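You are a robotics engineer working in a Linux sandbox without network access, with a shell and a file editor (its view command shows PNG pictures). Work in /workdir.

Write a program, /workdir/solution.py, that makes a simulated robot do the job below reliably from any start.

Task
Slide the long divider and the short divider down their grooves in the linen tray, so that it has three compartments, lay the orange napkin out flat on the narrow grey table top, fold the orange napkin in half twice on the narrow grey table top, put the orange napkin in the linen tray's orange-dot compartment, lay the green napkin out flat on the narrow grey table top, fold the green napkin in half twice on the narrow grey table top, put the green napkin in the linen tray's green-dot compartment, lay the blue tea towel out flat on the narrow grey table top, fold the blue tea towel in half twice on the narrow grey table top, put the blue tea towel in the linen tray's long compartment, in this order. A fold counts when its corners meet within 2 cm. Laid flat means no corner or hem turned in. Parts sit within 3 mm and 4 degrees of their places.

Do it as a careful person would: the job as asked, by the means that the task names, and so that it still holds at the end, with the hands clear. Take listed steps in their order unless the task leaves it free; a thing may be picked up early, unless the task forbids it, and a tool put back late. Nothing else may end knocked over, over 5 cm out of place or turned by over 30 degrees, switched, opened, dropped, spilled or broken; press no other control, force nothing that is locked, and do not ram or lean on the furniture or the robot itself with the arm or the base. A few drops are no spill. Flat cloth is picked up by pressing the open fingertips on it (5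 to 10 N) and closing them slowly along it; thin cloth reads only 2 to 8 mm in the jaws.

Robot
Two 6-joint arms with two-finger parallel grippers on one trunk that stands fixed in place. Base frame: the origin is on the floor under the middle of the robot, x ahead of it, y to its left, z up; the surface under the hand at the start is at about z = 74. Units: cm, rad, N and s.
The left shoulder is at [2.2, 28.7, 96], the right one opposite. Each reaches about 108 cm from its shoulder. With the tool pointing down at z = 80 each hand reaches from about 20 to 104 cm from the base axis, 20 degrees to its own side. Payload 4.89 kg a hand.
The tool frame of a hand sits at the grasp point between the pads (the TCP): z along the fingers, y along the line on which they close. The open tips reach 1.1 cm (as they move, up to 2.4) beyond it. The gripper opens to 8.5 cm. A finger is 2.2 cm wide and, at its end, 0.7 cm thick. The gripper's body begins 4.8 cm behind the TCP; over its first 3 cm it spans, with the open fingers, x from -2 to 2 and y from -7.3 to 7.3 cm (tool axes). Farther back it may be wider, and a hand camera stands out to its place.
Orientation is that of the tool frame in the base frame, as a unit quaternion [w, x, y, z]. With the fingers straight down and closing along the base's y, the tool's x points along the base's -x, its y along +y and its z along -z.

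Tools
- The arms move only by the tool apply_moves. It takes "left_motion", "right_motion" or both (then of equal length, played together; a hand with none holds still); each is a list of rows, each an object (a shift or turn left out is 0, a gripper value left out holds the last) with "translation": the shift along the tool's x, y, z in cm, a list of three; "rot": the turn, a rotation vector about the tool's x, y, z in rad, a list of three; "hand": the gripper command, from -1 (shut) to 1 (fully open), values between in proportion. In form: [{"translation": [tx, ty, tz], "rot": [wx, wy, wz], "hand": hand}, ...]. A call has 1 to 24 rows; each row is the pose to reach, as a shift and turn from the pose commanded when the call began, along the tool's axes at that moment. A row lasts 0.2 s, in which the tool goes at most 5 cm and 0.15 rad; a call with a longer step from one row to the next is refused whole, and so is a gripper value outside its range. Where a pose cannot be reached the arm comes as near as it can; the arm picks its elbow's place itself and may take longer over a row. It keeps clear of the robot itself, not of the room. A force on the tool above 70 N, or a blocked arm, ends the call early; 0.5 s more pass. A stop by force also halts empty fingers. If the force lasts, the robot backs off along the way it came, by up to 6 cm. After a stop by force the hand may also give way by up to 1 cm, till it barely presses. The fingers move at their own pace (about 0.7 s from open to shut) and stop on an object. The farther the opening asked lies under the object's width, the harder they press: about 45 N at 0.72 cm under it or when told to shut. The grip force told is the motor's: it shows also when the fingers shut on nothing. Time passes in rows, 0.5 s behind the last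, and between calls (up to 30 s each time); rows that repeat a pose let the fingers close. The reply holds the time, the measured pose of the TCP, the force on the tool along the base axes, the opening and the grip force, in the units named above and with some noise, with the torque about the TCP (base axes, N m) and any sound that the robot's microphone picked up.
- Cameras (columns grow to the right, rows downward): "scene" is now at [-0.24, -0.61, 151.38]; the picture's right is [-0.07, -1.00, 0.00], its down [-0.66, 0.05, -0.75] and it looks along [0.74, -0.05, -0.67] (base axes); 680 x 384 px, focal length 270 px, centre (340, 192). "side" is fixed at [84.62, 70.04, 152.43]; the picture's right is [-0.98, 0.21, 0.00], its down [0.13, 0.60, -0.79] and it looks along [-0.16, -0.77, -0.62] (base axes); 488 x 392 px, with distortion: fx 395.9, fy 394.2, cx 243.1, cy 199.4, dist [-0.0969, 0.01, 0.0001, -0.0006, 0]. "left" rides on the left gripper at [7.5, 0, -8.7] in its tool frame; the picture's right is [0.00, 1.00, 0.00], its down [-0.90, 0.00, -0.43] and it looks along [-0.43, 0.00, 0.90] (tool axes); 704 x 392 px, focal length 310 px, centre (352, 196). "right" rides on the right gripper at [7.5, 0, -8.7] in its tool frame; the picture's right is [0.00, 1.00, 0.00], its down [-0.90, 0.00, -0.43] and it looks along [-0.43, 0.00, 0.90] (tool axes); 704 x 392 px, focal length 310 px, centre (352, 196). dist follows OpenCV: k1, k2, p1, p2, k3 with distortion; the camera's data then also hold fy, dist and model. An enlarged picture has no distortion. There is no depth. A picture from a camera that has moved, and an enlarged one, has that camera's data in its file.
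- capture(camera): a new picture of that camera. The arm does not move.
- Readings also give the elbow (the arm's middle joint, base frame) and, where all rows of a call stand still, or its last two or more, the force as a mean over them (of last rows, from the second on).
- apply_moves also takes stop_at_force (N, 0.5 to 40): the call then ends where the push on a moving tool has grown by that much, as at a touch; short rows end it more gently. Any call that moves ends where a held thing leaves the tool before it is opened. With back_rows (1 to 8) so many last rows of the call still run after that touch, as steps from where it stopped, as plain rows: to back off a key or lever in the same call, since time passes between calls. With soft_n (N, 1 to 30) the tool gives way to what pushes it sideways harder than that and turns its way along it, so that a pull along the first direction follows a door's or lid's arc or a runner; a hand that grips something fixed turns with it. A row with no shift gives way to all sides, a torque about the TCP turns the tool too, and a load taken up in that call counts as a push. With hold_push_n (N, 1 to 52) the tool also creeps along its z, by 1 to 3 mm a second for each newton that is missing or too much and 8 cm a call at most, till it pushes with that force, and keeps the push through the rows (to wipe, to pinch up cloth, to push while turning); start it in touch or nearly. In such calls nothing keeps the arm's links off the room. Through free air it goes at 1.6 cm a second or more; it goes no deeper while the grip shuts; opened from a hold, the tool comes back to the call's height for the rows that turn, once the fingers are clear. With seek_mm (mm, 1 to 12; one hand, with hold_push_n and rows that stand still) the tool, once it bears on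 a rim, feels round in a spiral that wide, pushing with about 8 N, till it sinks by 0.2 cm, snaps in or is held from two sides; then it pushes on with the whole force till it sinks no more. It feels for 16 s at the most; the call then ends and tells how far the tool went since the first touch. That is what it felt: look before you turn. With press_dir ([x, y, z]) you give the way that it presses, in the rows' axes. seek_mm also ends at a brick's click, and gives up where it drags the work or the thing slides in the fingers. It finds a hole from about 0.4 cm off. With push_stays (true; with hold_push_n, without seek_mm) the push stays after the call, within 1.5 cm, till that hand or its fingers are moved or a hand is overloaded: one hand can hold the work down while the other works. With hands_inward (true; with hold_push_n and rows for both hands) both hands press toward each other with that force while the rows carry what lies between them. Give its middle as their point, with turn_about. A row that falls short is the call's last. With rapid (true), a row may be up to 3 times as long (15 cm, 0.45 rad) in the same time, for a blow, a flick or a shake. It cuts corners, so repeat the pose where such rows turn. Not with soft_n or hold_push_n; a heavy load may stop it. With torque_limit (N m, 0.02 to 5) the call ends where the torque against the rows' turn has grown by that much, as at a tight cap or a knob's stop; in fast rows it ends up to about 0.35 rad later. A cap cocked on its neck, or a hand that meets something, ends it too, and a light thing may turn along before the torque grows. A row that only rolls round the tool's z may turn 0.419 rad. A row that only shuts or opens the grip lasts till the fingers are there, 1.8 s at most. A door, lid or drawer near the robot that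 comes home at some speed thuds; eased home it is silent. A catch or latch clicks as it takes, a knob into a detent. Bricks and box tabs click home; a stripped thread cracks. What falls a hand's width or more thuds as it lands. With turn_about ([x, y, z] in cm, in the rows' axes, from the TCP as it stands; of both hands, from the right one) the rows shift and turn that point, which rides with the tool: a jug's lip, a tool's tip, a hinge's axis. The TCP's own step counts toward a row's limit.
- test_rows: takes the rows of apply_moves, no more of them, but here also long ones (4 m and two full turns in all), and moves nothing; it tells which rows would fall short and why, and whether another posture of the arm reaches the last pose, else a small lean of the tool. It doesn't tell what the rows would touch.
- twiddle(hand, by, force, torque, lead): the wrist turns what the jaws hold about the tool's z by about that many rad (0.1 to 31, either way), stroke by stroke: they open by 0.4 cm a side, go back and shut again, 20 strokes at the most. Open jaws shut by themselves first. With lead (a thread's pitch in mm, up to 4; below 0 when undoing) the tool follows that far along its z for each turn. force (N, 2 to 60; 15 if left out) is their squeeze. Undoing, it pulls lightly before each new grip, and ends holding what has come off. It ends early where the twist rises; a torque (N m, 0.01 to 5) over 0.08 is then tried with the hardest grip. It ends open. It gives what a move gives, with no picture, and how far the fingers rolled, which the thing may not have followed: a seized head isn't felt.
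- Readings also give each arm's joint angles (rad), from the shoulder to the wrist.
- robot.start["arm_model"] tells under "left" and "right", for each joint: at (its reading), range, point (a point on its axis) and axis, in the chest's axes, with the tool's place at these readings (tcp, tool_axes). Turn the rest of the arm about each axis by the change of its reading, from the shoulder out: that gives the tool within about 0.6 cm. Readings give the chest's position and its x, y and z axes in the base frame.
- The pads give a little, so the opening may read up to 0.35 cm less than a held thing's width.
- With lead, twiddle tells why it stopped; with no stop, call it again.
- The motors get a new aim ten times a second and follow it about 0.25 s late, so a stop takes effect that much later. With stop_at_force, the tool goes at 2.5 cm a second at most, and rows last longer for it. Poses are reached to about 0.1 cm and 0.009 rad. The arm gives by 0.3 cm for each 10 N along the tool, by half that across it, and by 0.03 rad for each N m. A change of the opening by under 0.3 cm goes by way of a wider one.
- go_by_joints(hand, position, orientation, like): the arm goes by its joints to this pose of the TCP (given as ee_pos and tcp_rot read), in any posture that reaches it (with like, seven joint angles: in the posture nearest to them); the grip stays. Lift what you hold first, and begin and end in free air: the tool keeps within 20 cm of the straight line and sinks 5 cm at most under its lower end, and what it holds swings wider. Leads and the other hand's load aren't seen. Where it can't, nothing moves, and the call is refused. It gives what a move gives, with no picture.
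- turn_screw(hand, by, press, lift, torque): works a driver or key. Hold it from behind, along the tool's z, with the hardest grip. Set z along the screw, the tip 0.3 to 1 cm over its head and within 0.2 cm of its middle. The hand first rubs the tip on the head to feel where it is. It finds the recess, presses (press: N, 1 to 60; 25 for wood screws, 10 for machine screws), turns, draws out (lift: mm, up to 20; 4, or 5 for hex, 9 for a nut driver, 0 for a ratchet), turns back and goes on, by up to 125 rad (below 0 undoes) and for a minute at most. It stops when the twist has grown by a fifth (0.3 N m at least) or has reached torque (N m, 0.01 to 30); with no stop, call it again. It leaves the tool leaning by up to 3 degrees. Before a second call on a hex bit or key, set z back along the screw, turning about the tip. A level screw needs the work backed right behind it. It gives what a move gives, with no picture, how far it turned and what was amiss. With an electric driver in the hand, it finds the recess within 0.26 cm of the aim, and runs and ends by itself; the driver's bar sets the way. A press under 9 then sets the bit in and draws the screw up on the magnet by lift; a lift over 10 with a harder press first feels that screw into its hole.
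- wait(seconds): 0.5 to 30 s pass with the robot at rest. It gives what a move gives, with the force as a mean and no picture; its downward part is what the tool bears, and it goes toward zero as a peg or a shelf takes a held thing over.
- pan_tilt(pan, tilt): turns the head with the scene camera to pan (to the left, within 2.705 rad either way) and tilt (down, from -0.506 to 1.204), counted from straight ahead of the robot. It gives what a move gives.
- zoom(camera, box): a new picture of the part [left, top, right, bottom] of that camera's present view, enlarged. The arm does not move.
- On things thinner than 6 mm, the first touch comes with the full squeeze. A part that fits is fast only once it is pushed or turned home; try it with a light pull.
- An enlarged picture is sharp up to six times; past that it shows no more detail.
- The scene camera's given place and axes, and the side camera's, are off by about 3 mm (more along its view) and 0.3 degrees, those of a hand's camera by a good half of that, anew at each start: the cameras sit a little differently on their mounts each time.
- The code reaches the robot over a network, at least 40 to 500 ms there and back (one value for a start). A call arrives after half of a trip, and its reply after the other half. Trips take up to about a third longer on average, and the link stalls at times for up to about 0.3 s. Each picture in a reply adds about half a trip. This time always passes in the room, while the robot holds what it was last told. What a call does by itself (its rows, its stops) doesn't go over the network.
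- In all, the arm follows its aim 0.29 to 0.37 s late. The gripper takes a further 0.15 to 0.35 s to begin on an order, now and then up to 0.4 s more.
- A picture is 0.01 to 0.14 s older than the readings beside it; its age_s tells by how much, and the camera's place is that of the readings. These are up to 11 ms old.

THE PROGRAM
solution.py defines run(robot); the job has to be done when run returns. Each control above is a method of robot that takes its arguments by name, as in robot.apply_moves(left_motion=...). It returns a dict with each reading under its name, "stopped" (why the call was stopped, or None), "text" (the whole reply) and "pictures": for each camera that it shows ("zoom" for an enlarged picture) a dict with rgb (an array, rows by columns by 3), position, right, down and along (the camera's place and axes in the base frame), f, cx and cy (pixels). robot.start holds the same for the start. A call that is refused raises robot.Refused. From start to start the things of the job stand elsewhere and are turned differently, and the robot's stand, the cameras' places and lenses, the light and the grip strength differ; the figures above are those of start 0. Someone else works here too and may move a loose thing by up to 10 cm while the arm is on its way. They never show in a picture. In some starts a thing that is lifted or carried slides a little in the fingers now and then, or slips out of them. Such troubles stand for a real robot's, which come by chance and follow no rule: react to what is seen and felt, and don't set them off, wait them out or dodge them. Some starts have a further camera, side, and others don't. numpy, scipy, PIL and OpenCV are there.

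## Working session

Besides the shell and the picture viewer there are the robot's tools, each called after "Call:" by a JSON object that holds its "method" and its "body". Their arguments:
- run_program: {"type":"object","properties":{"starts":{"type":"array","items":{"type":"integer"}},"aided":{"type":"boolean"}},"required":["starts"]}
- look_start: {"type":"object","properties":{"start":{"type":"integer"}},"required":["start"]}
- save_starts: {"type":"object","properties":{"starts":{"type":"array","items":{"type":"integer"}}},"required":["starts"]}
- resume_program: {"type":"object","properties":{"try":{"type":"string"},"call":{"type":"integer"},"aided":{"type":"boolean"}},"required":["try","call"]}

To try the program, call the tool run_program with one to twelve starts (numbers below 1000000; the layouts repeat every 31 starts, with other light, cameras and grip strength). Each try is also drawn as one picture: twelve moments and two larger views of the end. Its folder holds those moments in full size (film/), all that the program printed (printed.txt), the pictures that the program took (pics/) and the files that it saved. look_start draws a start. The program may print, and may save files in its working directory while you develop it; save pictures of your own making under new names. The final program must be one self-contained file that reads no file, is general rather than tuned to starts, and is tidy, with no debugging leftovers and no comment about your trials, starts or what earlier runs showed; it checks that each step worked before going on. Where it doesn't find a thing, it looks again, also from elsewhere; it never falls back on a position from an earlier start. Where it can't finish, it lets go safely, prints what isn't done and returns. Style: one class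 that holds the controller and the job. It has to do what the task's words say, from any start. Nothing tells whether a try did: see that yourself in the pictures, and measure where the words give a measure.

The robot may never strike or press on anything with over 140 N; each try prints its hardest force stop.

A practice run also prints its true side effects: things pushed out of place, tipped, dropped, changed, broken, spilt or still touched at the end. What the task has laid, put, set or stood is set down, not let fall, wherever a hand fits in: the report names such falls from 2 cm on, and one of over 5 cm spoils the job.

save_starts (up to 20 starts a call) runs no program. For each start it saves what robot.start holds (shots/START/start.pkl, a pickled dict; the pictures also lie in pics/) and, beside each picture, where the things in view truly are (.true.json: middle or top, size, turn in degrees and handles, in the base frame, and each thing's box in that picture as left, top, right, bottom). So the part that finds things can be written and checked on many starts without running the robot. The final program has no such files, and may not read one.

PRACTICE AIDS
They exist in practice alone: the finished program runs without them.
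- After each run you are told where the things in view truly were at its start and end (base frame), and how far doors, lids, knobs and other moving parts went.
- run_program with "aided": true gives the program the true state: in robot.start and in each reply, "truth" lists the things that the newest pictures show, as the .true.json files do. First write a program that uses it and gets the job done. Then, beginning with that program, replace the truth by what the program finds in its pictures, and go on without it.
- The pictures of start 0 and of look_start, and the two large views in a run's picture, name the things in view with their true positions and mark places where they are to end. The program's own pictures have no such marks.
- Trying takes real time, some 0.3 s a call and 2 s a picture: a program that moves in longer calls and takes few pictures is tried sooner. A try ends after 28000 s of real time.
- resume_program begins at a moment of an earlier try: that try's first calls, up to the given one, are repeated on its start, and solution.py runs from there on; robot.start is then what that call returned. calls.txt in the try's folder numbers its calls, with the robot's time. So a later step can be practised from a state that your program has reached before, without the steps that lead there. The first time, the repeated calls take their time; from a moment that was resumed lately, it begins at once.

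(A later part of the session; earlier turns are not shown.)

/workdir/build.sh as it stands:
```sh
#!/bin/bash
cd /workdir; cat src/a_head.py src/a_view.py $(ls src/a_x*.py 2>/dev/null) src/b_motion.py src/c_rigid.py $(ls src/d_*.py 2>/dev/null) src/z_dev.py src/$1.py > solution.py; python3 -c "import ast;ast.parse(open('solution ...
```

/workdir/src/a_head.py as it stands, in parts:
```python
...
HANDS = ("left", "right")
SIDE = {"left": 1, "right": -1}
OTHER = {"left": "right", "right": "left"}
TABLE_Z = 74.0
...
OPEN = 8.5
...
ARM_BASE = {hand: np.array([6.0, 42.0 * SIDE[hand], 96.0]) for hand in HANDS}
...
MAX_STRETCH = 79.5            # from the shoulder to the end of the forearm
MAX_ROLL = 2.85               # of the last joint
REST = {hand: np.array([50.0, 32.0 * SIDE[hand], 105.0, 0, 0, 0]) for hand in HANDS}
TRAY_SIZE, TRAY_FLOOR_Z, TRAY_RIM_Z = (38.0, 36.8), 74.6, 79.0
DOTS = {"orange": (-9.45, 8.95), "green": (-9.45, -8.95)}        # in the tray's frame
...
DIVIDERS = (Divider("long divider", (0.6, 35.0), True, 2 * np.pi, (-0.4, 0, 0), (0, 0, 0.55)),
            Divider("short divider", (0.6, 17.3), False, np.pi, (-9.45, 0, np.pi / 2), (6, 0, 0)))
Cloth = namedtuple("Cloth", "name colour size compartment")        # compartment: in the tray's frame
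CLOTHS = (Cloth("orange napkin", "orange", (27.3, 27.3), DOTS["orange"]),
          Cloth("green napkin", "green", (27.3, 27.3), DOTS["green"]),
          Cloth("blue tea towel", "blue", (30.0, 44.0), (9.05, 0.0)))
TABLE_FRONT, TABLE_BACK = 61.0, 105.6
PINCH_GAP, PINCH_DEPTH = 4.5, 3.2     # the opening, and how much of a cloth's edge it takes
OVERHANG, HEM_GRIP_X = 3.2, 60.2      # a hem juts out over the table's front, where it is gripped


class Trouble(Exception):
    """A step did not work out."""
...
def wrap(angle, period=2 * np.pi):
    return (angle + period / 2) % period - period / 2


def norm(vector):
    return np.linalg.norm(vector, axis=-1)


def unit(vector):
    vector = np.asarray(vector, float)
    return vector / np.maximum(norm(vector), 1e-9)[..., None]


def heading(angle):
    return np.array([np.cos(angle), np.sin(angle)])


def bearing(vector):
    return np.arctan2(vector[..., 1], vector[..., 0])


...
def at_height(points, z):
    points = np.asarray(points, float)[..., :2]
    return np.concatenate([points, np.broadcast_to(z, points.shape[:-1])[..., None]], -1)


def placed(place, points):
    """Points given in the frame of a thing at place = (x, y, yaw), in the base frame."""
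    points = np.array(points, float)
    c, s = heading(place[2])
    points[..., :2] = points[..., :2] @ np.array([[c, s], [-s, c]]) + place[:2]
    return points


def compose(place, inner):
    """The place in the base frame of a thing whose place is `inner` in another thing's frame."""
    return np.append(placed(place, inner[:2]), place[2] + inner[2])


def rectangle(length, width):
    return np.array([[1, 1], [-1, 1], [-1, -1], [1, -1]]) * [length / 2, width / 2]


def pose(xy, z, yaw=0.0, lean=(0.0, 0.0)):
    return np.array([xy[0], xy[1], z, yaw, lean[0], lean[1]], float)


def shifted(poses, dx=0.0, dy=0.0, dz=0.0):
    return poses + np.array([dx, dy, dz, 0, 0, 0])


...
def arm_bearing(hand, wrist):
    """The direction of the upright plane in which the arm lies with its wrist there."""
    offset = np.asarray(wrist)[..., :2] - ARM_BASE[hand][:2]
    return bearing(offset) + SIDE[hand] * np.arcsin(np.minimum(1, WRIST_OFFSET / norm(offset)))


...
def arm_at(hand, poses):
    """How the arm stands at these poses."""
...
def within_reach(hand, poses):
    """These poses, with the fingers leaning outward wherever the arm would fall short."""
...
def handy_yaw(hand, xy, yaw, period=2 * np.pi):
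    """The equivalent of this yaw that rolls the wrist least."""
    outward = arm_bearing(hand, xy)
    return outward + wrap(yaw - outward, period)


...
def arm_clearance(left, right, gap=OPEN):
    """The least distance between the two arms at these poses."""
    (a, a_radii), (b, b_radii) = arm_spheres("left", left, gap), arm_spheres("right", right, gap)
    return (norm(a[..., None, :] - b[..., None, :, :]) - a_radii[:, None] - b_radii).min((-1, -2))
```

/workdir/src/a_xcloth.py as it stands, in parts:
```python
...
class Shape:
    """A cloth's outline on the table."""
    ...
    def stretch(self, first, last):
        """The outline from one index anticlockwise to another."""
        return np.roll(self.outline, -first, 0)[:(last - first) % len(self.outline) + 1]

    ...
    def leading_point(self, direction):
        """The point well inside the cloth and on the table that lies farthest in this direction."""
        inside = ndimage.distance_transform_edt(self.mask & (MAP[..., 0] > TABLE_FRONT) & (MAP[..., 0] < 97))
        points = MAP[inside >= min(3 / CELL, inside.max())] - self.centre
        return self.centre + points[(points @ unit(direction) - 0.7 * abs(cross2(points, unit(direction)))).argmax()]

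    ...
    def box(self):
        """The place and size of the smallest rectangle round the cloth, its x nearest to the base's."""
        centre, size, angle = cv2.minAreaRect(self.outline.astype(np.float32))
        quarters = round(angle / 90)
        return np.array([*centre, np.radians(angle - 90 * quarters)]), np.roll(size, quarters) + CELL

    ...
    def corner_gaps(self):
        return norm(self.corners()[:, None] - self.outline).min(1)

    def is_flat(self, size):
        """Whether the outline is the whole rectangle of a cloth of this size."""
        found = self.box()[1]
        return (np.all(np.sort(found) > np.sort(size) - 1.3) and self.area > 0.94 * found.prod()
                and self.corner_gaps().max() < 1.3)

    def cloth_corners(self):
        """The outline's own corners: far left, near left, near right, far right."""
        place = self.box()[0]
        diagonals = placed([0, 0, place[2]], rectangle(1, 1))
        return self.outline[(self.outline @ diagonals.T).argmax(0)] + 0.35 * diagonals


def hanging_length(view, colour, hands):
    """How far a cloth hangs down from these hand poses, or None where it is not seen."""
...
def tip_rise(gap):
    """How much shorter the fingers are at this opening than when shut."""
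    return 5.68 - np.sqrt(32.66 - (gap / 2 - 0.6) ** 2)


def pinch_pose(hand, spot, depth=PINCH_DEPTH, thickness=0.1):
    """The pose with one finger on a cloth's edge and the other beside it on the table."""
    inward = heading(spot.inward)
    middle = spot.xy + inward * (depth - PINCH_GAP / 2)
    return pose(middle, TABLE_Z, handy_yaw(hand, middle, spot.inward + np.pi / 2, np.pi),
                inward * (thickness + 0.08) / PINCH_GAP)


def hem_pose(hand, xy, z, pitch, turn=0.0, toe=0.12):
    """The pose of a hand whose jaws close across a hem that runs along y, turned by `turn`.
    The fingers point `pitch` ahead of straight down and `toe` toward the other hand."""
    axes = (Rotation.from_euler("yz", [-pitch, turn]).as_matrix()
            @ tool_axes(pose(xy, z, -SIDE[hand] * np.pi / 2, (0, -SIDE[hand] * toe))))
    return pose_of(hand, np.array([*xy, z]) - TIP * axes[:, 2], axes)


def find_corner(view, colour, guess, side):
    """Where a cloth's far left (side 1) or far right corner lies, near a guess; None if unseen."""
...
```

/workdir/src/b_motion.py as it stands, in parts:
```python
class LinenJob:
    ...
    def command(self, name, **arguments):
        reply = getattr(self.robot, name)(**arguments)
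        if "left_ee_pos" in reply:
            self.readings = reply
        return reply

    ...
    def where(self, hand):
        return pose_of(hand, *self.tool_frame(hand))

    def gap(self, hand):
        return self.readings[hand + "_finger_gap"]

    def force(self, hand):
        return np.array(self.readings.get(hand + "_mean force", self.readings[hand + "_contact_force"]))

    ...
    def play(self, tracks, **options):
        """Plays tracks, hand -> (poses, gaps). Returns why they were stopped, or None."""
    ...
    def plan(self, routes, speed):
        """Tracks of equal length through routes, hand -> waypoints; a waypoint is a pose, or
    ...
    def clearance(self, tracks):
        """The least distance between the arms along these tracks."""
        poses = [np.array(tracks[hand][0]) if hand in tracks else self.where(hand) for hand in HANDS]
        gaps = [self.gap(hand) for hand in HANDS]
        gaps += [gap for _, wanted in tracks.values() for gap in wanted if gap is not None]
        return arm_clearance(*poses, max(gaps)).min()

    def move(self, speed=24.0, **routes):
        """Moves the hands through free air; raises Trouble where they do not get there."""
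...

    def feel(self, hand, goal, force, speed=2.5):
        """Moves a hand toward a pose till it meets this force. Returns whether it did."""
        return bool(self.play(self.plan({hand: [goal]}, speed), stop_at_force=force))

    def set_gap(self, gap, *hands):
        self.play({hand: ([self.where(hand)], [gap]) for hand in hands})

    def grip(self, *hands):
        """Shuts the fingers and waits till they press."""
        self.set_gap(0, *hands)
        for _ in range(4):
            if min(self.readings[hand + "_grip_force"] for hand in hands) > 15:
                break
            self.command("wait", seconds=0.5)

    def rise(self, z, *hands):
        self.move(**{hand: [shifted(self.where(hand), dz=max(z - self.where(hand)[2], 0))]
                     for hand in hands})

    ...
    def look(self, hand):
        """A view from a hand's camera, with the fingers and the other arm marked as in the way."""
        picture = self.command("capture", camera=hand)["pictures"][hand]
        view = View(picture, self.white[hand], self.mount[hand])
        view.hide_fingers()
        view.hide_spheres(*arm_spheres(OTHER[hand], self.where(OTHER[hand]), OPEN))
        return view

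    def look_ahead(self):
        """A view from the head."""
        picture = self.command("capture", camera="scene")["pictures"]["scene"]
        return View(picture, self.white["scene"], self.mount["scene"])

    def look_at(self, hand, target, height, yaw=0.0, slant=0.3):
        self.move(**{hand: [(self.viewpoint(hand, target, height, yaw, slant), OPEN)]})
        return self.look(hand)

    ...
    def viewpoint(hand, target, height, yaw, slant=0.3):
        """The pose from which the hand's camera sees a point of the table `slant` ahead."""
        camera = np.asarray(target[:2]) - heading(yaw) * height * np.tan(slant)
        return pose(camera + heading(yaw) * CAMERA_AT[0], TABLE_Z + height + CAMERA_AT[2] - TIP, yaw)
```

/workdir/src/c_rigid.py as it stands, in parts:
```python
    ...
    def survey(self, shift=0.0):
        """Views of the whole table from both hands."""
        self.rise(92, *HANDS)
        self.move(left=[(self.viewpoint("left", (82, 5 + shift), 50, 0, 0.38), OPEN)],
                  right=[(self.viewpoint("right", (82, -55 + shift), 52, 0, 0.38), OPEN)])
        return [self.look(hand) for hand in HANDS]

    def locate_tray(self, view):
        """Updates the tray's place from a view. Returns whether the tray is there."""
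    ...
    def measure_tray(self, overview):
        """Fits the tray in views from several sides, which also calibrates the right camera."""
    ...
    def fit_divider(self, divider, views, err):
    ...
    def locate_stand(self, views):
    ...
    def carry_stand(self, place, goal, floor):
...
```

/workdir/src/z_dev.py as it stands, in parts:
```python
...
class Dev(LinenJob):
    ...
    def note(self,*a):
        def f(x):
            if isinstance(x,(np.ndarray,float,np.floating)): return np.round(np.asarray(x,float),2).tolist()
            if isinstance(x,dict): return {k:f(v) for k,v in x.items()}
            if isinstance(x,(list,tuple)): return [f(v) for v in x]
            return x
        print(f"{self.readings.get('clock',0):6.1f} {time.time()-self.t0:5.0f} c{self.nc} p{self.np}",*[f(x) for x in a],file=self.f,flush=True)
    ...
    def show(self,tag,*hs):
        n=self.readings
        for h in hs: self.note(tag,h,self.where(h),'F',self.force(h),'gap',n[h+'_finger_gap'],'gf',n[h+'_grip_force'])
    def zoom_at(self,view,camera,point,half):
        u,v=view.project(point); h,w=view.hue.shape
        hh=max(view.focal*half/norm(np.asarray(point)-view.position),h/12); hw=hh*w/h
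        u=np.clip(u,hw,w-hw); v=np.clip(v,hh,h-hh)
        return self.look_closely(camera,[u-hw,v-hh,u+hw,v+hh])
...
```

View /tmp/m1.png

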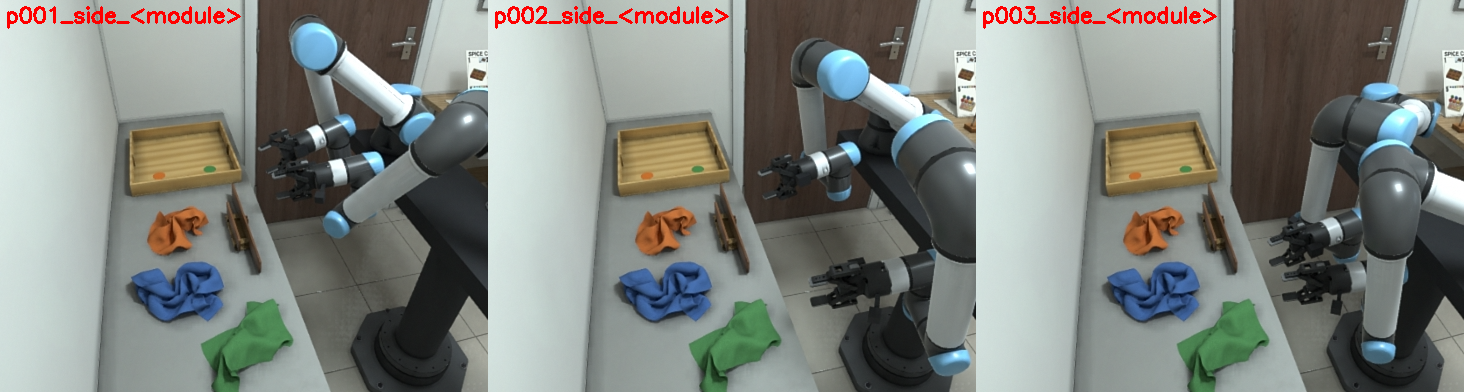

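```bash
cd /workdir && python3 - <<'E'
p='src/a_head.py'; s=open(p).read()
s=s.replace('''PINCH_GAP, PINCH_DEPTH = 4.5, 3.2     # the opening, and how much of a cloth's edge it takes
OVERHANG, HEM_GRIP_X = 3.2, 60.2      # a hem juts out over the table's front, where it is gripped
''','''PINCH_GAP, PINCH_DEPTH = 4.5, 2.8     # the opening, and how much of a cloth's edge it takes
HEM_X, GRIP_X = TABLE_FRONT - 2.6, TABLE_FRONT - 0.5       # a hem juts out, and is gripped there
HEM_PITCH, HEM_INSET = 1.08, 1.3
''').replace('(27.3, 27.3)','(27.6, 27.6)').replace('(30.0, 44.0)','(29.9, 43.6)')
open(p,'w').write(s)
p='src/b_motion.py'; s=open(p).read()
s=s.replace('''    def feel(self''','''    def travel(self, gap, **goals):
        """Brings hands to poses over the table, passing wide of each other where need be."""
        for wide in (0, 12, 24):
            routes = {}
            for hand, goal in goals.items():
                start = self.where(hand)
                raised = [shifted(end, dz=max(83 - end[2], 0)) for end in (start, goal)]
                detour = [shifted(end, dy=SIDE[hand] * wide, dz=3) for end in raised] if wide else []
                routes[hand] = [raised[0]] + [(waypoint, gap) for waypoint in detour + [raised[1], goal]]
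            if self.clearance(self.plan(routes, 24)) > 0.5:
                break
        self.move(**routes)

    def feel(self''')
open(p,'w').write(s)
E
cat > src/d_cloth.py <<'E'

    # ------------------------------------------------------------ handling cloth

    def view_cloth(self, cloth, y):
        """The shape of a cloth that lies near this y."""
        y = np.clip(y, -25, 15)
        self.travel(OPEN, **{hand: self.viewpoint(hand, (79, y + 13 * SIDE[hand]), 47, 0, 0.4) for hand in HANDS})
        return Shape([self.look(hand) for hand in HANDS], cloth.colour)

    def holding(self):
        """The hands that have something thin in their fingers."""
        return [hand for hand in HANDS if 0.07 < self.gap(hand) < 2.4]

    def step_aside(self, hand):
        self.travel(OPEN, **{hand: shifted(REST[hand], dy=12 * SIDE[hand])})

    def pinch(self, grasps, gap=PINCH_GAP):
        """Presses the open fingers down at these poses and closes them along the cloth."""
        low = {hand: shifted(grasp, dz=0.8 - tip_rise(gap)) for hand, grasp in grasps.items()}
        self.travel(gap, **{hand: shifted(near, dz=2.5) for hand, near in low.items()})
        self.play(self.plan({hand: [near] for hand, near in low.items()}, 10))
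        if self.play({hand: ([near] * 6, [gap] * 5 + [0]) for hand, near in low.items()}, hold_push_n=7):
            self.set_gap(0, *grasps)
        self.show("pinch", *grasps)

    def slide(self, spots, places):
        """Presses shut finger tips on spots of a cloth, given in its frame, and takes it through places."""
        places = np.array(places)
        run = np.concatenate([[0], np.cumsum(norm(np.diff(places[:, :2], axis=0)) + 14 * abs(np.diff(places[:, 2])) + 0.01)])
        marks = np.linspace(0, run[-1], int(run[-1] / 1.6) + 2)
        path = np.stack([np.interp(marks, run, column) for column in places.T], -1)
        turns = path[:, 2] - path[[0, -1], 2].mean()
        routes = {hand: within_reach(hand, [pose(placed(place, spot), TABLE_Z + 1.0, turn - 0.4 * SIDE[hand])
                                            for place, turn in zip(path, turns)]) for hand, spot in spots.items()}
        self.travel(0, **{hand: route[0] for hand, route in routes.items()})
        self.play({hand: ([route[0]] * 4, [None] * 4) for hand, route in routes.items()}, hold_push_n=4)
        for first in range(1, len(path), 24):
            parts = {hand: shifted(route[first:first + 24], dz=self.where(hand)[2] - route[0, 2])
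                     for hand, route in routes.items()}
            if self.play({hand: (part, [None] * len(part)) for hand, part in parts.items()}, hold_push_n=4):
                break
        self.show("slid", *spots)

    def move_heap(self, hand, shape, goal, floor=TABLE_Z):
        grasp = within_reach(hand, pose(shape.centre, TABLE_Z + 0.3, arm_bearing(hand, shape.centre)))
        self.move(**{hand: [(shifted(grasp, dz=10), 6), shifted(grasp, dz=2.5)]})
        self.feel(hand, grasp, 5)
        self.set_gap(0, hand)
        put = pose(goal, floor + 3, arm_bearing(hand, np.array(goal)))
        self.move(**{hand: [shifted(grasp, dz=24), shifted(put, dz=21), put]})
        self.set_gap(6, hand)
        self.rise(90, hand)

    def bring_forward(self, cloth, corners, y):
        """Slides a cloth till the edge between its second and third corners juts out over the
        table's front. Returns its corners then: far left, near left, near right, far right."""
        for _ in range(2):
            near, sides = corners[1:3], norm(corners[[0, 3]] - corners[1:3])
            width, length = norm(near[0] - near[1]), sides.mean()
            if width > 20:
                centre, turn = 5.0, bearing(near[0] - near[1]) - np.pi / 2
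                spots = {hand: (0, SIDE[hand] * (width / 2 - 2.2)) for hand in HANDS}
            else:
                turn = bearing((corners[[0, 3]] - near).sum(0))
                if length > 25:
                    centre, reach = length / 2, 0.33 * length
                    fore = "left" if turn < -0.7 or (turn < 0.7 and y < 0) else "right"
                    spots = {fore: (-reach, 0), OTHER[fore]: (reach, 0)}
                else:
                    centre, spots = 5.0, {"right": (0, 0)}
                    self.step_aside("left")
            places = [np.append(near.mean(0) + centre * heading(turn), wrap(turn)), (HEM_X + centre, y, 0)]
            if abs(wrap(turn)) > 0.7:
                places.insert(1, (max(HEM_X + 0.6 + np.hypot(width, length) / 2, places[1][0]), y, 0))
            self.slide(spots, places)
            self.tag = "forward"; shape = self.view_cloth(cloth, y); self.tag = ""
            corners = shape.cloth_corners()
            self.note("forward", corners, "sides", sides, norm(corners[[0, 3]] - corners[1:3]), self.corners(cloth.name)); self.draw(shape, [])
            if np.all(abs(corners[1:3, 0] - HEM_X - 0.15) < 0.85):
                return corners
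            if np.any(corners[1:3, 0] < HEM_X) or np.any(corners[[0, 3], 0] - sides < HEM_X + 0.4):
                break
        raise Trouble(f"the {cloth.name} does not come to the table's edge")

    def grip_edge(self, ys, thickness, toe=0.12):
        """Scoops up what juts out over the table's front at these ys. Returns the hands' poses."""
        def scoop(hand, x, z, gap):
            normal = heading(HEM_PITCH)
            x, z = np.array([x, z]) + normal * gap / 2 + normal[::-1] * [1, -1] * tip_rise(gap)
            return hem_pose(hand, (x, ys[hand]), z, HEM_PITCH, toe=toe)

        gaps = np.linspace(6.5, 0, 11)
        self.travel(6.5, **{hand: scoop(hand, HEM_X - 1.4, TABLE_Z - 2.8, 6.5) for hand in ys})
        self.move(speed=12, **{hand: [scoop(hand, GRIP_X, TABLE_Z - 2.8, 6.5)] for hand in ys})
        self.play({hand: ([scoop(hand, GRIP_X, TABLE_Z + thickness / 2 - gap * 2.8 / 6.5, gap) for gap in gaps], list(gaps))
                   for hand in ys})
        self.grip(*ys)
        self.show("edge", *ys)
        return {hand: self.where(hand) for hand in ys}

    def let_go(self, depth, thickness):
        """Lets go of a hem with both hands, and smooths down the ends that stood in the jaws."""
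        routes = {}
        for hand in HANDS:
            held = self.where(hand)
            onward = heading(held[3] + np.pi / 2)
            onward *= np.sign(onward @ [1, 0.8 * SIDE[hand]]) * min(depth + 1.9, max(TABLE_BACK - 4 - held[0], 0))
            over = shifted(held, *onward, TABLE_Z + thickness + 0.7 - held[2])
            routes[hand] = [over, shifted(over, dz=-0.75), shifted(over, dz=2)]
        self.set_gap(3, *HANDS)
        self.tag = "opened"; self.peek(0, 0, "right"); self.tag = ""
        self.play(self.plan(routes, 5))
        self.tag = "wiped"; self.peek(0, 0, "right"); self.tag = ""

    # ------------------------------------------------------------ laying out flat

    @staticmethod
    def route_is_safe(routes):
        """Whether the hands can go through these poses together."""
        fine = np.linspace(0, 1, 6)[:, None, None]
        poses = {}
        for hand, route in routes.items():
            route = np.array(route)
            poses[hand] = within_reach(hand, (route[:-1] + fine * np.diff(route, axis=0)).reshape(-1, 6))
            if abs(arm_at(hand, poses[hand]).roll).max() > MAX_ROLL:
                return False
        return arm_clearance(poses["left"], poses["right"], PINCH_GAP).min() > 1

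    def plan_lift(self, spots, cloth, y):
        """Routes from pinching two spots to where the cloth hangs between the hands, or None."""
        options = []
        for order in (spots, spots[::-1]):
            grasps = {hand: pinch_pose(hand, spot) for hand, spot in zip(HANDS, order)}
            chord, middle = (grasps["left"] - grasps["right"])[:2], (grasps["left"] + grasps["right"])[:2] / 2
            turn = wrap(np.pi / 2 - bearing(chord))
            if abs(turn) > 2.1 or min(grasp[0] for grasp in grasps.values()) < TABLE_FRONT + 0.4:
                continue
            choices = {hand: [] for hand in HANDS}
            for hand, flip, tilt in product(HANDS, (-np.pi, 0, np.pi), (0, 0.2, -0.2, 0.4, -0.4)):
                grasp = grasps[hand] + [0, 0, 1.1 * abs(tilt), flip, *tilt * heading(grasps[hand][3])]
                route = [grasp, shifted(grasp, dz=9)] + [
                    pose(middle + part * ([TABLE_FRONT + 7, y] - middle)
                         + SIDE[hand] * heading(bearing(chord) + part * turn) * norm(chord) / 2,
                         TABLE_Z + np.hypot(*cloth.size) * (0.35 + 0.6 * part), grasp[3] + part * turn,
                         (1 - part) * grasp[4:]) for part in (0.5, 1)]
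                arm = arm_at(hand, np.array(route))
                if arm.stretch[0] < MAX_STRETCH and abs(arm.roll).max() < MAX_ROLL - 0.15:
                    choices[hand].append((3 * abs(tilt) + 0.1 * abs(arm.roll).mean(), route))
            options += [(abs(turn) + left[0] + right[0], left[1], right[1]) for left, right in product(*choices.values())]
        for _, left, right in sorted(options, key=lambda option: option[0]):
            if arm_clearance(left[0], right[0], PINCH_GAP) > 1 and self.route_is_safe({
                    hand: route + [shifted(route[-1], dx=dx, dz=TABLE_Z + z - route[-1][2]) for dx, z in ((-17, 10), (22, 0))]
                    for hand, route in zip(HANDS, (left, right))}):
                return {"left": left, "right": right}
        return None

    def spread(self, routes, cloth, y):
        """Pinches a cloth with both hands, lifts it, stretches it and lays it out."""
        self.pinch({hand: route[0] for hand, route in routes.items()})
        self.play(self.plan({hand: route[1:2] for hand, route in routes.items()}, 15))
        if len(self.holding()) == 2:
            self.play(self.plan({hand: route[2:] for hand, route in routes.items()}, 24))
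        if len(self.holding()) == 2:
            room = max(np.hypot(*cloth.size) - (self.where("left") - self.where("right"))[1], 0.2) / 2
            taut = self.play(self.plan({hand: [shifted(routes[hand][-1], dy=SIDE[hand] * room)] for hand in HANDS}, 2.2),
                             stop_at_force=2.5)
            self.note("stretched", bool(taut), (self.where("left") - self.where("right"))[1], [self.gap(h) for h in HANDS], [self.force(h)[1] for h in HANDS])
        return self.lay(cloth, y)

    def lay(self, cloth, y, length=None):
        """Draws a held cloth over the table's front edge till it lies on the table, and lets go."""
        hands, top = self.holding(), TABLE_Z + 0.95 * np.hypot(*cloth.size)
        if not hands:
            return False
        if len(hands) == 1:
            self.rise(92, *HANDS)
            self.step_aside(OTHER[hands[0]])
            hung = {hand: pose((TABLE_FRONT + 7, y), top, handy_yaw(hand, (TABLE_FRONT, y), 0)) for hand in hands}
            self.play(self.plan({hand: [shifted(self.where(hand), dz=10), hung[hand]] for hand in hands}, 24))
        else:
            width = (self.where("left") - self.where("right"))[1] - 0.5
            hung = {hand: self.where(hand) for hand in hands}
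            for hand in hands:
                hung[hand][1] = y + SIDE[hand] * width / 2
        margin = 2.5 if length else 6 - 1.3 * len(hands)
        self.tag = "hang"; view = self.look_ahead(); self.tag = ""
        length = length or hanging_length(view, cloth.colour, list(hung.values())) or min(cloth.size)
        reach = min(ARM_BASE[hand][0] + np.sqrt(98 ** 2 - (start[1] - ARM_BASE[hand][1]) ** 2) for hand, start in hung.items())
        end = min(TABLE_FRONT + margin + length, TABLE_BACK - 5, reach)
        self.note("lay", hands, length, end)
        path = [(TABLE_FRONT - 10, top - TABLE_Z - 2), (TABLE_FRONT - 10, max(length - 10, 8)),
                (TABLE_FRONT + 0.4 * length, 0.25 * length), (end - 4, 3.2), (end, 1.5)]
        stopped = self.play(self.plan({hand: [pose((x, start[1]), TABLE_Z + z, start[3], start[4:]) for x, z in path]
                                       for hand, start in hung.items()}, 20))
        if stopped and len(self.holding()) == 1 < len(hands):
            return self.lay(cloth, y)
        if len(hands) == 2 and not stopped:
            self.let_go(2.3, 0.15)
        else:
            self.set_gap(5, *hands)
        return True

    def relay(self, cloth, shape, hem, y):
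        """Lays a cloth out anew by the corners of this hem, which faces the robot."""
        depth = np.ptp(shape.outline @ heading(bearing(hem[0] - hem[1]) - np.pi / 2))
        far = hem + depth * heading(bearing(hem[0] - hem[1]) - np.pi / 2)
        corners = self.bring_forward(cloth, np.array([far[0], *hem, far[1]]), y)
        grasps = self.grip_edge({hand: corner[1] - HEM_INSET * SIDE[hand] for hand, corner in zip(HANDS, corners[1:3])}, 0.1)
        self.play(self.plan({hand: [hem_pose(hand, (x, grasp[1] - 0.1 * SIDE[hand]), TABLE_Z + z, pitch) for x, z, pitch in (
            (GRIP_X + 0.5, 3, 0.8), (TABLE_FRONT + 7, 14, 0), (TABLE_FRONT + 7, 0.95 * np.hypot(*cloth.size), 0))]
            for hand, grasp in grasps.items()}, 20))
        return self.lay(cloth, y, min(cloth.size) - GRIP_X + HEM_X if len(self.holding()) == 2 else None)

    def flatten(self, cloth, y, at):
        """Lifts and lays a cloth till it lies flat with a long hem toward the robot. Returns its shape."""
        laid, slid, longest = False, False, max(cloth.size)
        for attempt in range(14):
            self.tag = "state"; shape = self.view_cloth(cloth, at); self.tag = ""
            at, size = shape.centre[1], shape.box()[1]
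            self.note("STATE", attempt, shape.area, size, shape.corner_gaps(), self.corners(cloth.name))
            if shape.is_flat(cloth.size) and size[1] > longest - 2:
                return shape
            self.budget()
            holds = shape.holds(longest, laid)
            if shape.area > 0.8 * np.prod(cloth.size) and size[0] > size[1] + 6:
                holds = [hold for hold in holds if abs(unit(hold.spots[0].xy - hold.spots[1].xy)[0]) > 0.9]
            self.draw(shape, holds)
            shift = np.array([TABLE_FRONT + 2.5 - shape.outline[:, 0].min(), y - at])
            shift[0] = min(shift[0], TABLE_BACK - 1 - shape.outline[:, 0].max())
            fussy = norm(shift) > 3 and laid and not slid
            slid = False
            for hold in [hold for hold in holds if hold.score > holds[0].score - (0.6 if fussy else 9)]:
                if (hold.hem is not None and abs(wrap(bearing(hold.hem[0] - hold.hem[1]) - np.pi / 2)) < 0.7
                        and hold.hem[:, 0].min() > TABLE_FRONT - 0.5):
                    self.note("clean", hold.score, hold.hem)
                    try:
                        laid = self.relay(cloth, shape, hold.hem, y)
                    except Trouble as trouble:
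                        self.note("TROUBLE", trouble)
                    break
                routes = self.plan_lift(hold.spots, cloth, y)
                if routes:
                    self.note("hold", hold.score, [spot.xy for spot in hold.spots])
                    laid = self.spread(routes, cloth, y)
                    break
            else:
                hand = "left" if at > y else "right"
                self.note("grab", hand, fussy)
                self.step_aside(OTHER[hand])
                if fussy:
                    start = shape.leading_point(shift)
                    self.slide({hand: (0, 0)}, [(*start, 0), (*start + shift, 0)])
                    at, slid = y, True
                    continue
                self.pinch({hand: within_reach(hand, pose(shape.centre, TABLE_Z, arm_bearing(hand, shape.centre)))}, 6)
                self.rise(84, hand)
                laid = self.lay(cloth, y)
            at = y if laid else at
        raise Trouble(f"the {cloth.name} does not come flat")

    # ------------------------------------------------------------ folding

    def fold(self, cloth, corners, y):
        """Folds the edge between a cloth's second and third corners on to the opposite one."""
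        length = norm(corners[[0, 3]] - corners[1:3]).mean()
        thickness = 0.1 if norm(corners[1] - corners[2]) > 20 else 0.25
        corners = self.bring_forward(cloth, corners, y)
        near, far = corners[1:3], corners[[0, 3]]
        grasps = self.grip_edge({hand: corner[1] - HEM_INSET * SIDE[hand] for hand, corner in zip(HANDS, near)}, thickness)
        if len(self.holding()) < 2:
            self.set_gap(4, *HANDS)
            raise Trouble(f"the {cloth.name} is not in the fingers")
        tips = np.array([grasps[hand][:2] for hand in HANDS])
        depths, span = np.maximum(tips[:, 0] - near[:, 0], 1.2), tips[0, 1] - tips[1, 1] - 0.2
        depth, top = depths.mean(), length / 2 - depths.mean()

        def toward(far, short, z, pitch=0.0):
            """Both hands' poses `short` cm before where the held corners would lie on the far ones."""
            turn = np.clip(bearing(far[0] - far[1]) - np.pi / 2, -0.15, 0.15)
            return {hand: hem_pose(hand, placed([*far.mean(0), turn], (-depths[k] - short, SIDE[hand] * span / 2)),
                                   TABLE_Z + z, pitch, turn) for k, hand in enumerate(HANDS)}

        def aim(far):
            seen = [find_corner(self.look(hand), cloth.colour, corner, SIDE[hand]) for hand, corner in zip(HANDS, far)]
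            self.note("aim", [None if corner is None else corner - old for corner, old in zip(seen, far)])
            return far if any(corner is None for corner in seen) else np.array(seen)

        reach = min(ARM_BASE[hand][0] + np.sqrt(90 ** 2 - (tip[1] - ARM_BASE[hand][1]) ** 2) for hand, tip in zip(HANDS, tips))
        pull = np.clip(far[:, 0].max() + 1 - reach, 0, far[:, 0].min() - length / 2 - TABLE_FRONT - 2.5)
        start = [(0.4, 2.4, 0.85), (0.36 * top, 0.45 * top, 0.4)] if pull < 1.5 else [
            (-0.15 * pull, 1 + 0.15 * pull, 0.95), (-0.8 * pull, 1.5 + 0.52 * pull, 0.7), (-0.5 * pull + 0.15 * top, 0.65 * top, 0.3)]
        far = far - [pull * (pull >= 1.5), 0]
        apex = toward(far, top - 0.5, top - 0.8)
        self.note("fold", length, depths, span, pull)
        self.move(speed=14, **{hand: [hem_pose(hand, (tip[0] + dx, tip[1] - 0.1 * SIDE[hand]), TABLE_Z + z, pitch)
                                      for dx, z, pitch in start] + [apex[hand]] for hand, tip in zip(HANDS, tips)})
        self.tag = "apex"; far = aim(far)
        self.move(speed=14, **{hand: [toward(far, 0.7 * top, 0.7 * top + 0.3)[hand], toward(far, 3.5, 4.3)[hand]] for hand in HANDS})
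        self.tag = "over"; far = aim(far)
        self.move(speed=8, **{hand: [goal] for hand, goal in toward(far, 0.6, 1.3 + 2 * thickness).items()})
        self.show("folded", *HANDS)
        self.let_go(depth, 2 * thickness + 0.1)
        self.tag = "fold"; shape = self.view_cloth(cloth, y); self.tag = ""
        self.note("FOLD", "expected", length / 2, norm(near[0] - near[1]), shape.area, *shape.box(), shape.corner_gaps(), self.corners(cloth.name))
        self.draw(shape, []); self.inspect(shape)
        return shape

    # ------------------------------------------------------------ stowing

    def stowing_route(self, cloth, length, toe):
        """The right hand's poses from where a folded cloth hangs over its compartment to where it lies in it."""
        oblong = cloth.size[0] < cloth.size[1]
        turn = -0.7 + wrap(self.tray[2] + np.pi / 2 + 0.7, np.pi) if oblong else wrap(self.tray[2], np.pi / 2)
        place = np.append(placed(self.tray, cloth.compartment), turn)
        held = length - GRIP_X + HEM_X
        last = -length / 2 + GRIP_X - HEM_X + 0.7 - 3.0 * oblong
        return np.array([hem_pose("right", placed(place, (last + run, 0)), TRAY_FLOOR_Z + z, 0.15, turn, toe) for run, z in (
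            (held - 1.2, held + 8), (held - 1.2, held + 1.2), (held / 2, held / 2 + 1.8), (2.2, 3.8), (0, 1.7))])

    def stow(self, cloth, shape, y):
        """Carries a twice folded cloth to its compartment and lays it in."""
        corners = shape.cloth_corners()
        length = norm(corners[[0, 3]] - corners[1:3]).mean()
        middle = self.bring_forward(cloth, corners, y)[1:3, 1].mean()
        self.step_aside("left")
        toe = next((toe for toe in (0, 0.1, 0.2) if arm_at("right", self.stowing_route(cloth, length, toe)[2:]).stretch.max() < MAX_STRETCH), 0.3)
        toe *= abs(self.stowing_route(cloth, length, 0)[0, 3] - np.pi / 2) > 0.9
        self.grip_edge({"right": middle}, 0.6, toe)
        if not self.holding():
            raise Trouble(f"the {cloth.name} is not in the fingers")
        route = self.stowing_route(cloth, length, toe)
        self.move(speed=14, right=[hem_pose("right", (GRIP_X + run, middle), TABLE_Z + z, pitch, toe=toe) for run, z, pitch in (
            (0.3, 2.4, 0.9), (0.6 * length, 0.8 * length, 0.2), (0.7 * length, length + 7, 0.15))])
        self.tag = "lifted"; self.peek(self.where("right")[:3] - [0, 0, 6], 13)
        self.move(speed=18, right=[route[0]])
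        self.tag = "overtray"; self.locate_tray(self.look("right"))
        route = self.stowing_route(cloth, length, toe)
        self.move(speed=8, right=list(route[:3]))
        self.tag = "half"; self.peek(0, 0, "right")
        self.move(speed=8, right=list(route[3:]))
        self.tag = "laid"; self.peek(0, 0, "right"); self.show("stowed", "right")
        self.set_gap(2.4, "right")
        self.move(speed=10, right=[shifted(self.where("right"), dz=7)])
        self.tag = "intray"
        view = self.look_at("right", placed(self.tray, cloth.compartment), 30, 0, 0.15)
        self.zoom_at(view, "right", at_height(placed(self.tray, cloth.compartment), TRAY_FLOOR_Z), max(cloth.size) * 0.33); self.tag = ""
        self.note("STOWED", self.corners(cloth.name))
E
cat >> src/z_dev.py <<'E'
def _inspect(self,shape):
    c=shape.cloth_corners(); self.tag='corner'
    for view,hand,k in zip(shape.views,HANDS,(0,3)):
        self.zoom_at(view,hand,at_height(c[k]+[-1,-SIDE[hand]*2.5],74.4),4.5)
    self.tag=''
Dev.inspect=_inspect
E
cat > src/e16.py <<'E'
ORDER=[0,1,2,3,4,8,12,14,16,24,6,11]
def run(robot):
    b=Dev(robot); b.limit=1150
    n=ORDER.index(b.layout) if b.layout in ORDER else 0
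    cloth=CLOTHS[[0,2,0,2,1,2,0,2,1,1,2,0][n]]
    b.note('variant',cloth.name)
    try:
        views=b.survey()
        b.move(left=[REST['left']])
        b.measure_tray(views[1])
        for d in DIVIDERS:
            b.fit_divider(d,views,np.zeros(4))
            views=[b.look_at('right',(75,-20),45,0,0.25)]
        home=b.carry_stand(b.locate_stand(views),compose(b.tray,(8,0,0)),TRAY_FLOOR_Z)
        views=b.survey()
        edge=placed(b.tray,rectangle(*TRAY_SIZE))[:,1].max()
        sh={c.colour:Shape(views,c.colour) for c in CLOTHS}
        gy=sh['green'].outline[:,1]
        if cloth.colour!='orange':
            b.move_heap('right',sh['orange'],placed(b.tray,DOTS['orange']),TRAY_FLOOR_Z)
        if cloth.colour=='blue':
            b.step_aside('left')
            b.move_heap('right',sh['green'],placed(b.tray,DOTS['green']),TRAY_FLOOR_Z)
        if cloth.colour!='blue' or n>4:
            b.move_heap('left',sh['blue'],(94,gy.max()-6)); at=gy.max()-6
        if cloth.colour!='blue' or n<=4: at=sh[cloth.colour].centre[1]
        left={'orange':gy.min(),'green':gy.max()-13,'blue':gy.max()+4}[cloth.colour]
        y=(edge+left)/2
        b.note('area',edge,left,y)
        b.command('pan_tilt',pan=float(np.arctan2(y,68)),tilt=0.72)
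        b.robot.start['pictures']['scene']=b.command('capture',camera='scene')['pictures']['scene']
        shape=b.flatten(cloth,y,at)
        b.draw(shape,[]); b.inspect(shape); b.last_drawn=None
        shape=b.fold(cloth,shape.cloth_corners(),y)
        y=min(left-max(cloth.size)/2-4,0) if cloth.colour!='blue' else left-25
        shape=b.fold(cloth,np.roll(shape.cloth_corners(),1 if y<0 else -1,0),y)
        if cloth.colour=='blue':
            b.step_aside('left')
            b.carry_stand(compose(b.tray,(8,0,0)),home,TABLE_Z)
        b.stow(cloth,shape,y)
    except Exception:
        b.note(traceback.format_exc())
E
./build.sh e16; cat dev/fake.py
```

```text
"""A kinematic stand-in for the robot, to catch slips in the code before a real try."""
import pickle,json,glob,numpy as np,os,sys,importlib.util
from scipy.spatial.transform import Rotation as Rot
class Fake:
    class Refused(Exception): pass
    def __init__(s,k):
        s.start=pickle.load(open(f'/workdir/shots/{k}/start.pkl','rb'))
        th={}
        for f in glob.glob(f'/workdir/shots/{k}/pics/*.true.json'):
            for t in json.load(open(f))['things']: th[t['name']]=t
        s.start['truth']=list(th.values()); s.r={k:v for k,v in s.start.items() if k!='pictures'}
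    def apply_moves(s,**kw):
        s.r=dict(s.r)
        for h in ('left','right'):
            rows=kw.get(h+'_motion')
            if not rows: continue
            assert 1<=len(rows)<=24
            R=Rot.from_quat(np.roll(s.r[h+'_tcp_rot'],-1)); p=np.array(s.r[h+'_ee_pos'])
            s.r[h+'_ee_pos']=(p+R.apply(rows[-1]['translation'])).tolist(); s.r[h+'_tcp_rot']=np.roll((R*Rot.from_rotvec(rows[-1]['rot'])).as_quat(),1).tolist()
            for r in rows:
                if 'hand' in r: s.r[h+'_finger_gap']=max(0.15,(r['hand']+1)*4.25); s.r[h+'_grip_force']=30*(r['hand']<-0.9)
            n=len(rows)
        s.r['clock']+=0.2*n+0.8
        return s.r
    def wait(s,seconds): return s.r
    def pan_tilt(s,**k): return s.r
    def capture(s,camera): return {'stopped':None,'pictures':{camera:s.start['pictures'][camera]}}
    def zoom(s,camera,box): return {'stopped':None,'pictures':{'zoom':s.start['pictures'][camera]}}
if __name__=='__main__':
    sp=importlib.util.spec_from_file_location('sol','/workdir/solution.py'); m=importlib.util.module_from_spec(sp); sp.loader.exec_module(m)
    os.makedirs('/tmp/fake',exist_ok=True); os.chdir('/tmp/fake')
    for k in map(int,sys.argv[1:]):
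        for f in glob.glob('p*'): os.remove(f)
        f=Fake(k); m.run(f); print(k,'ok',f.r['clock'])
```

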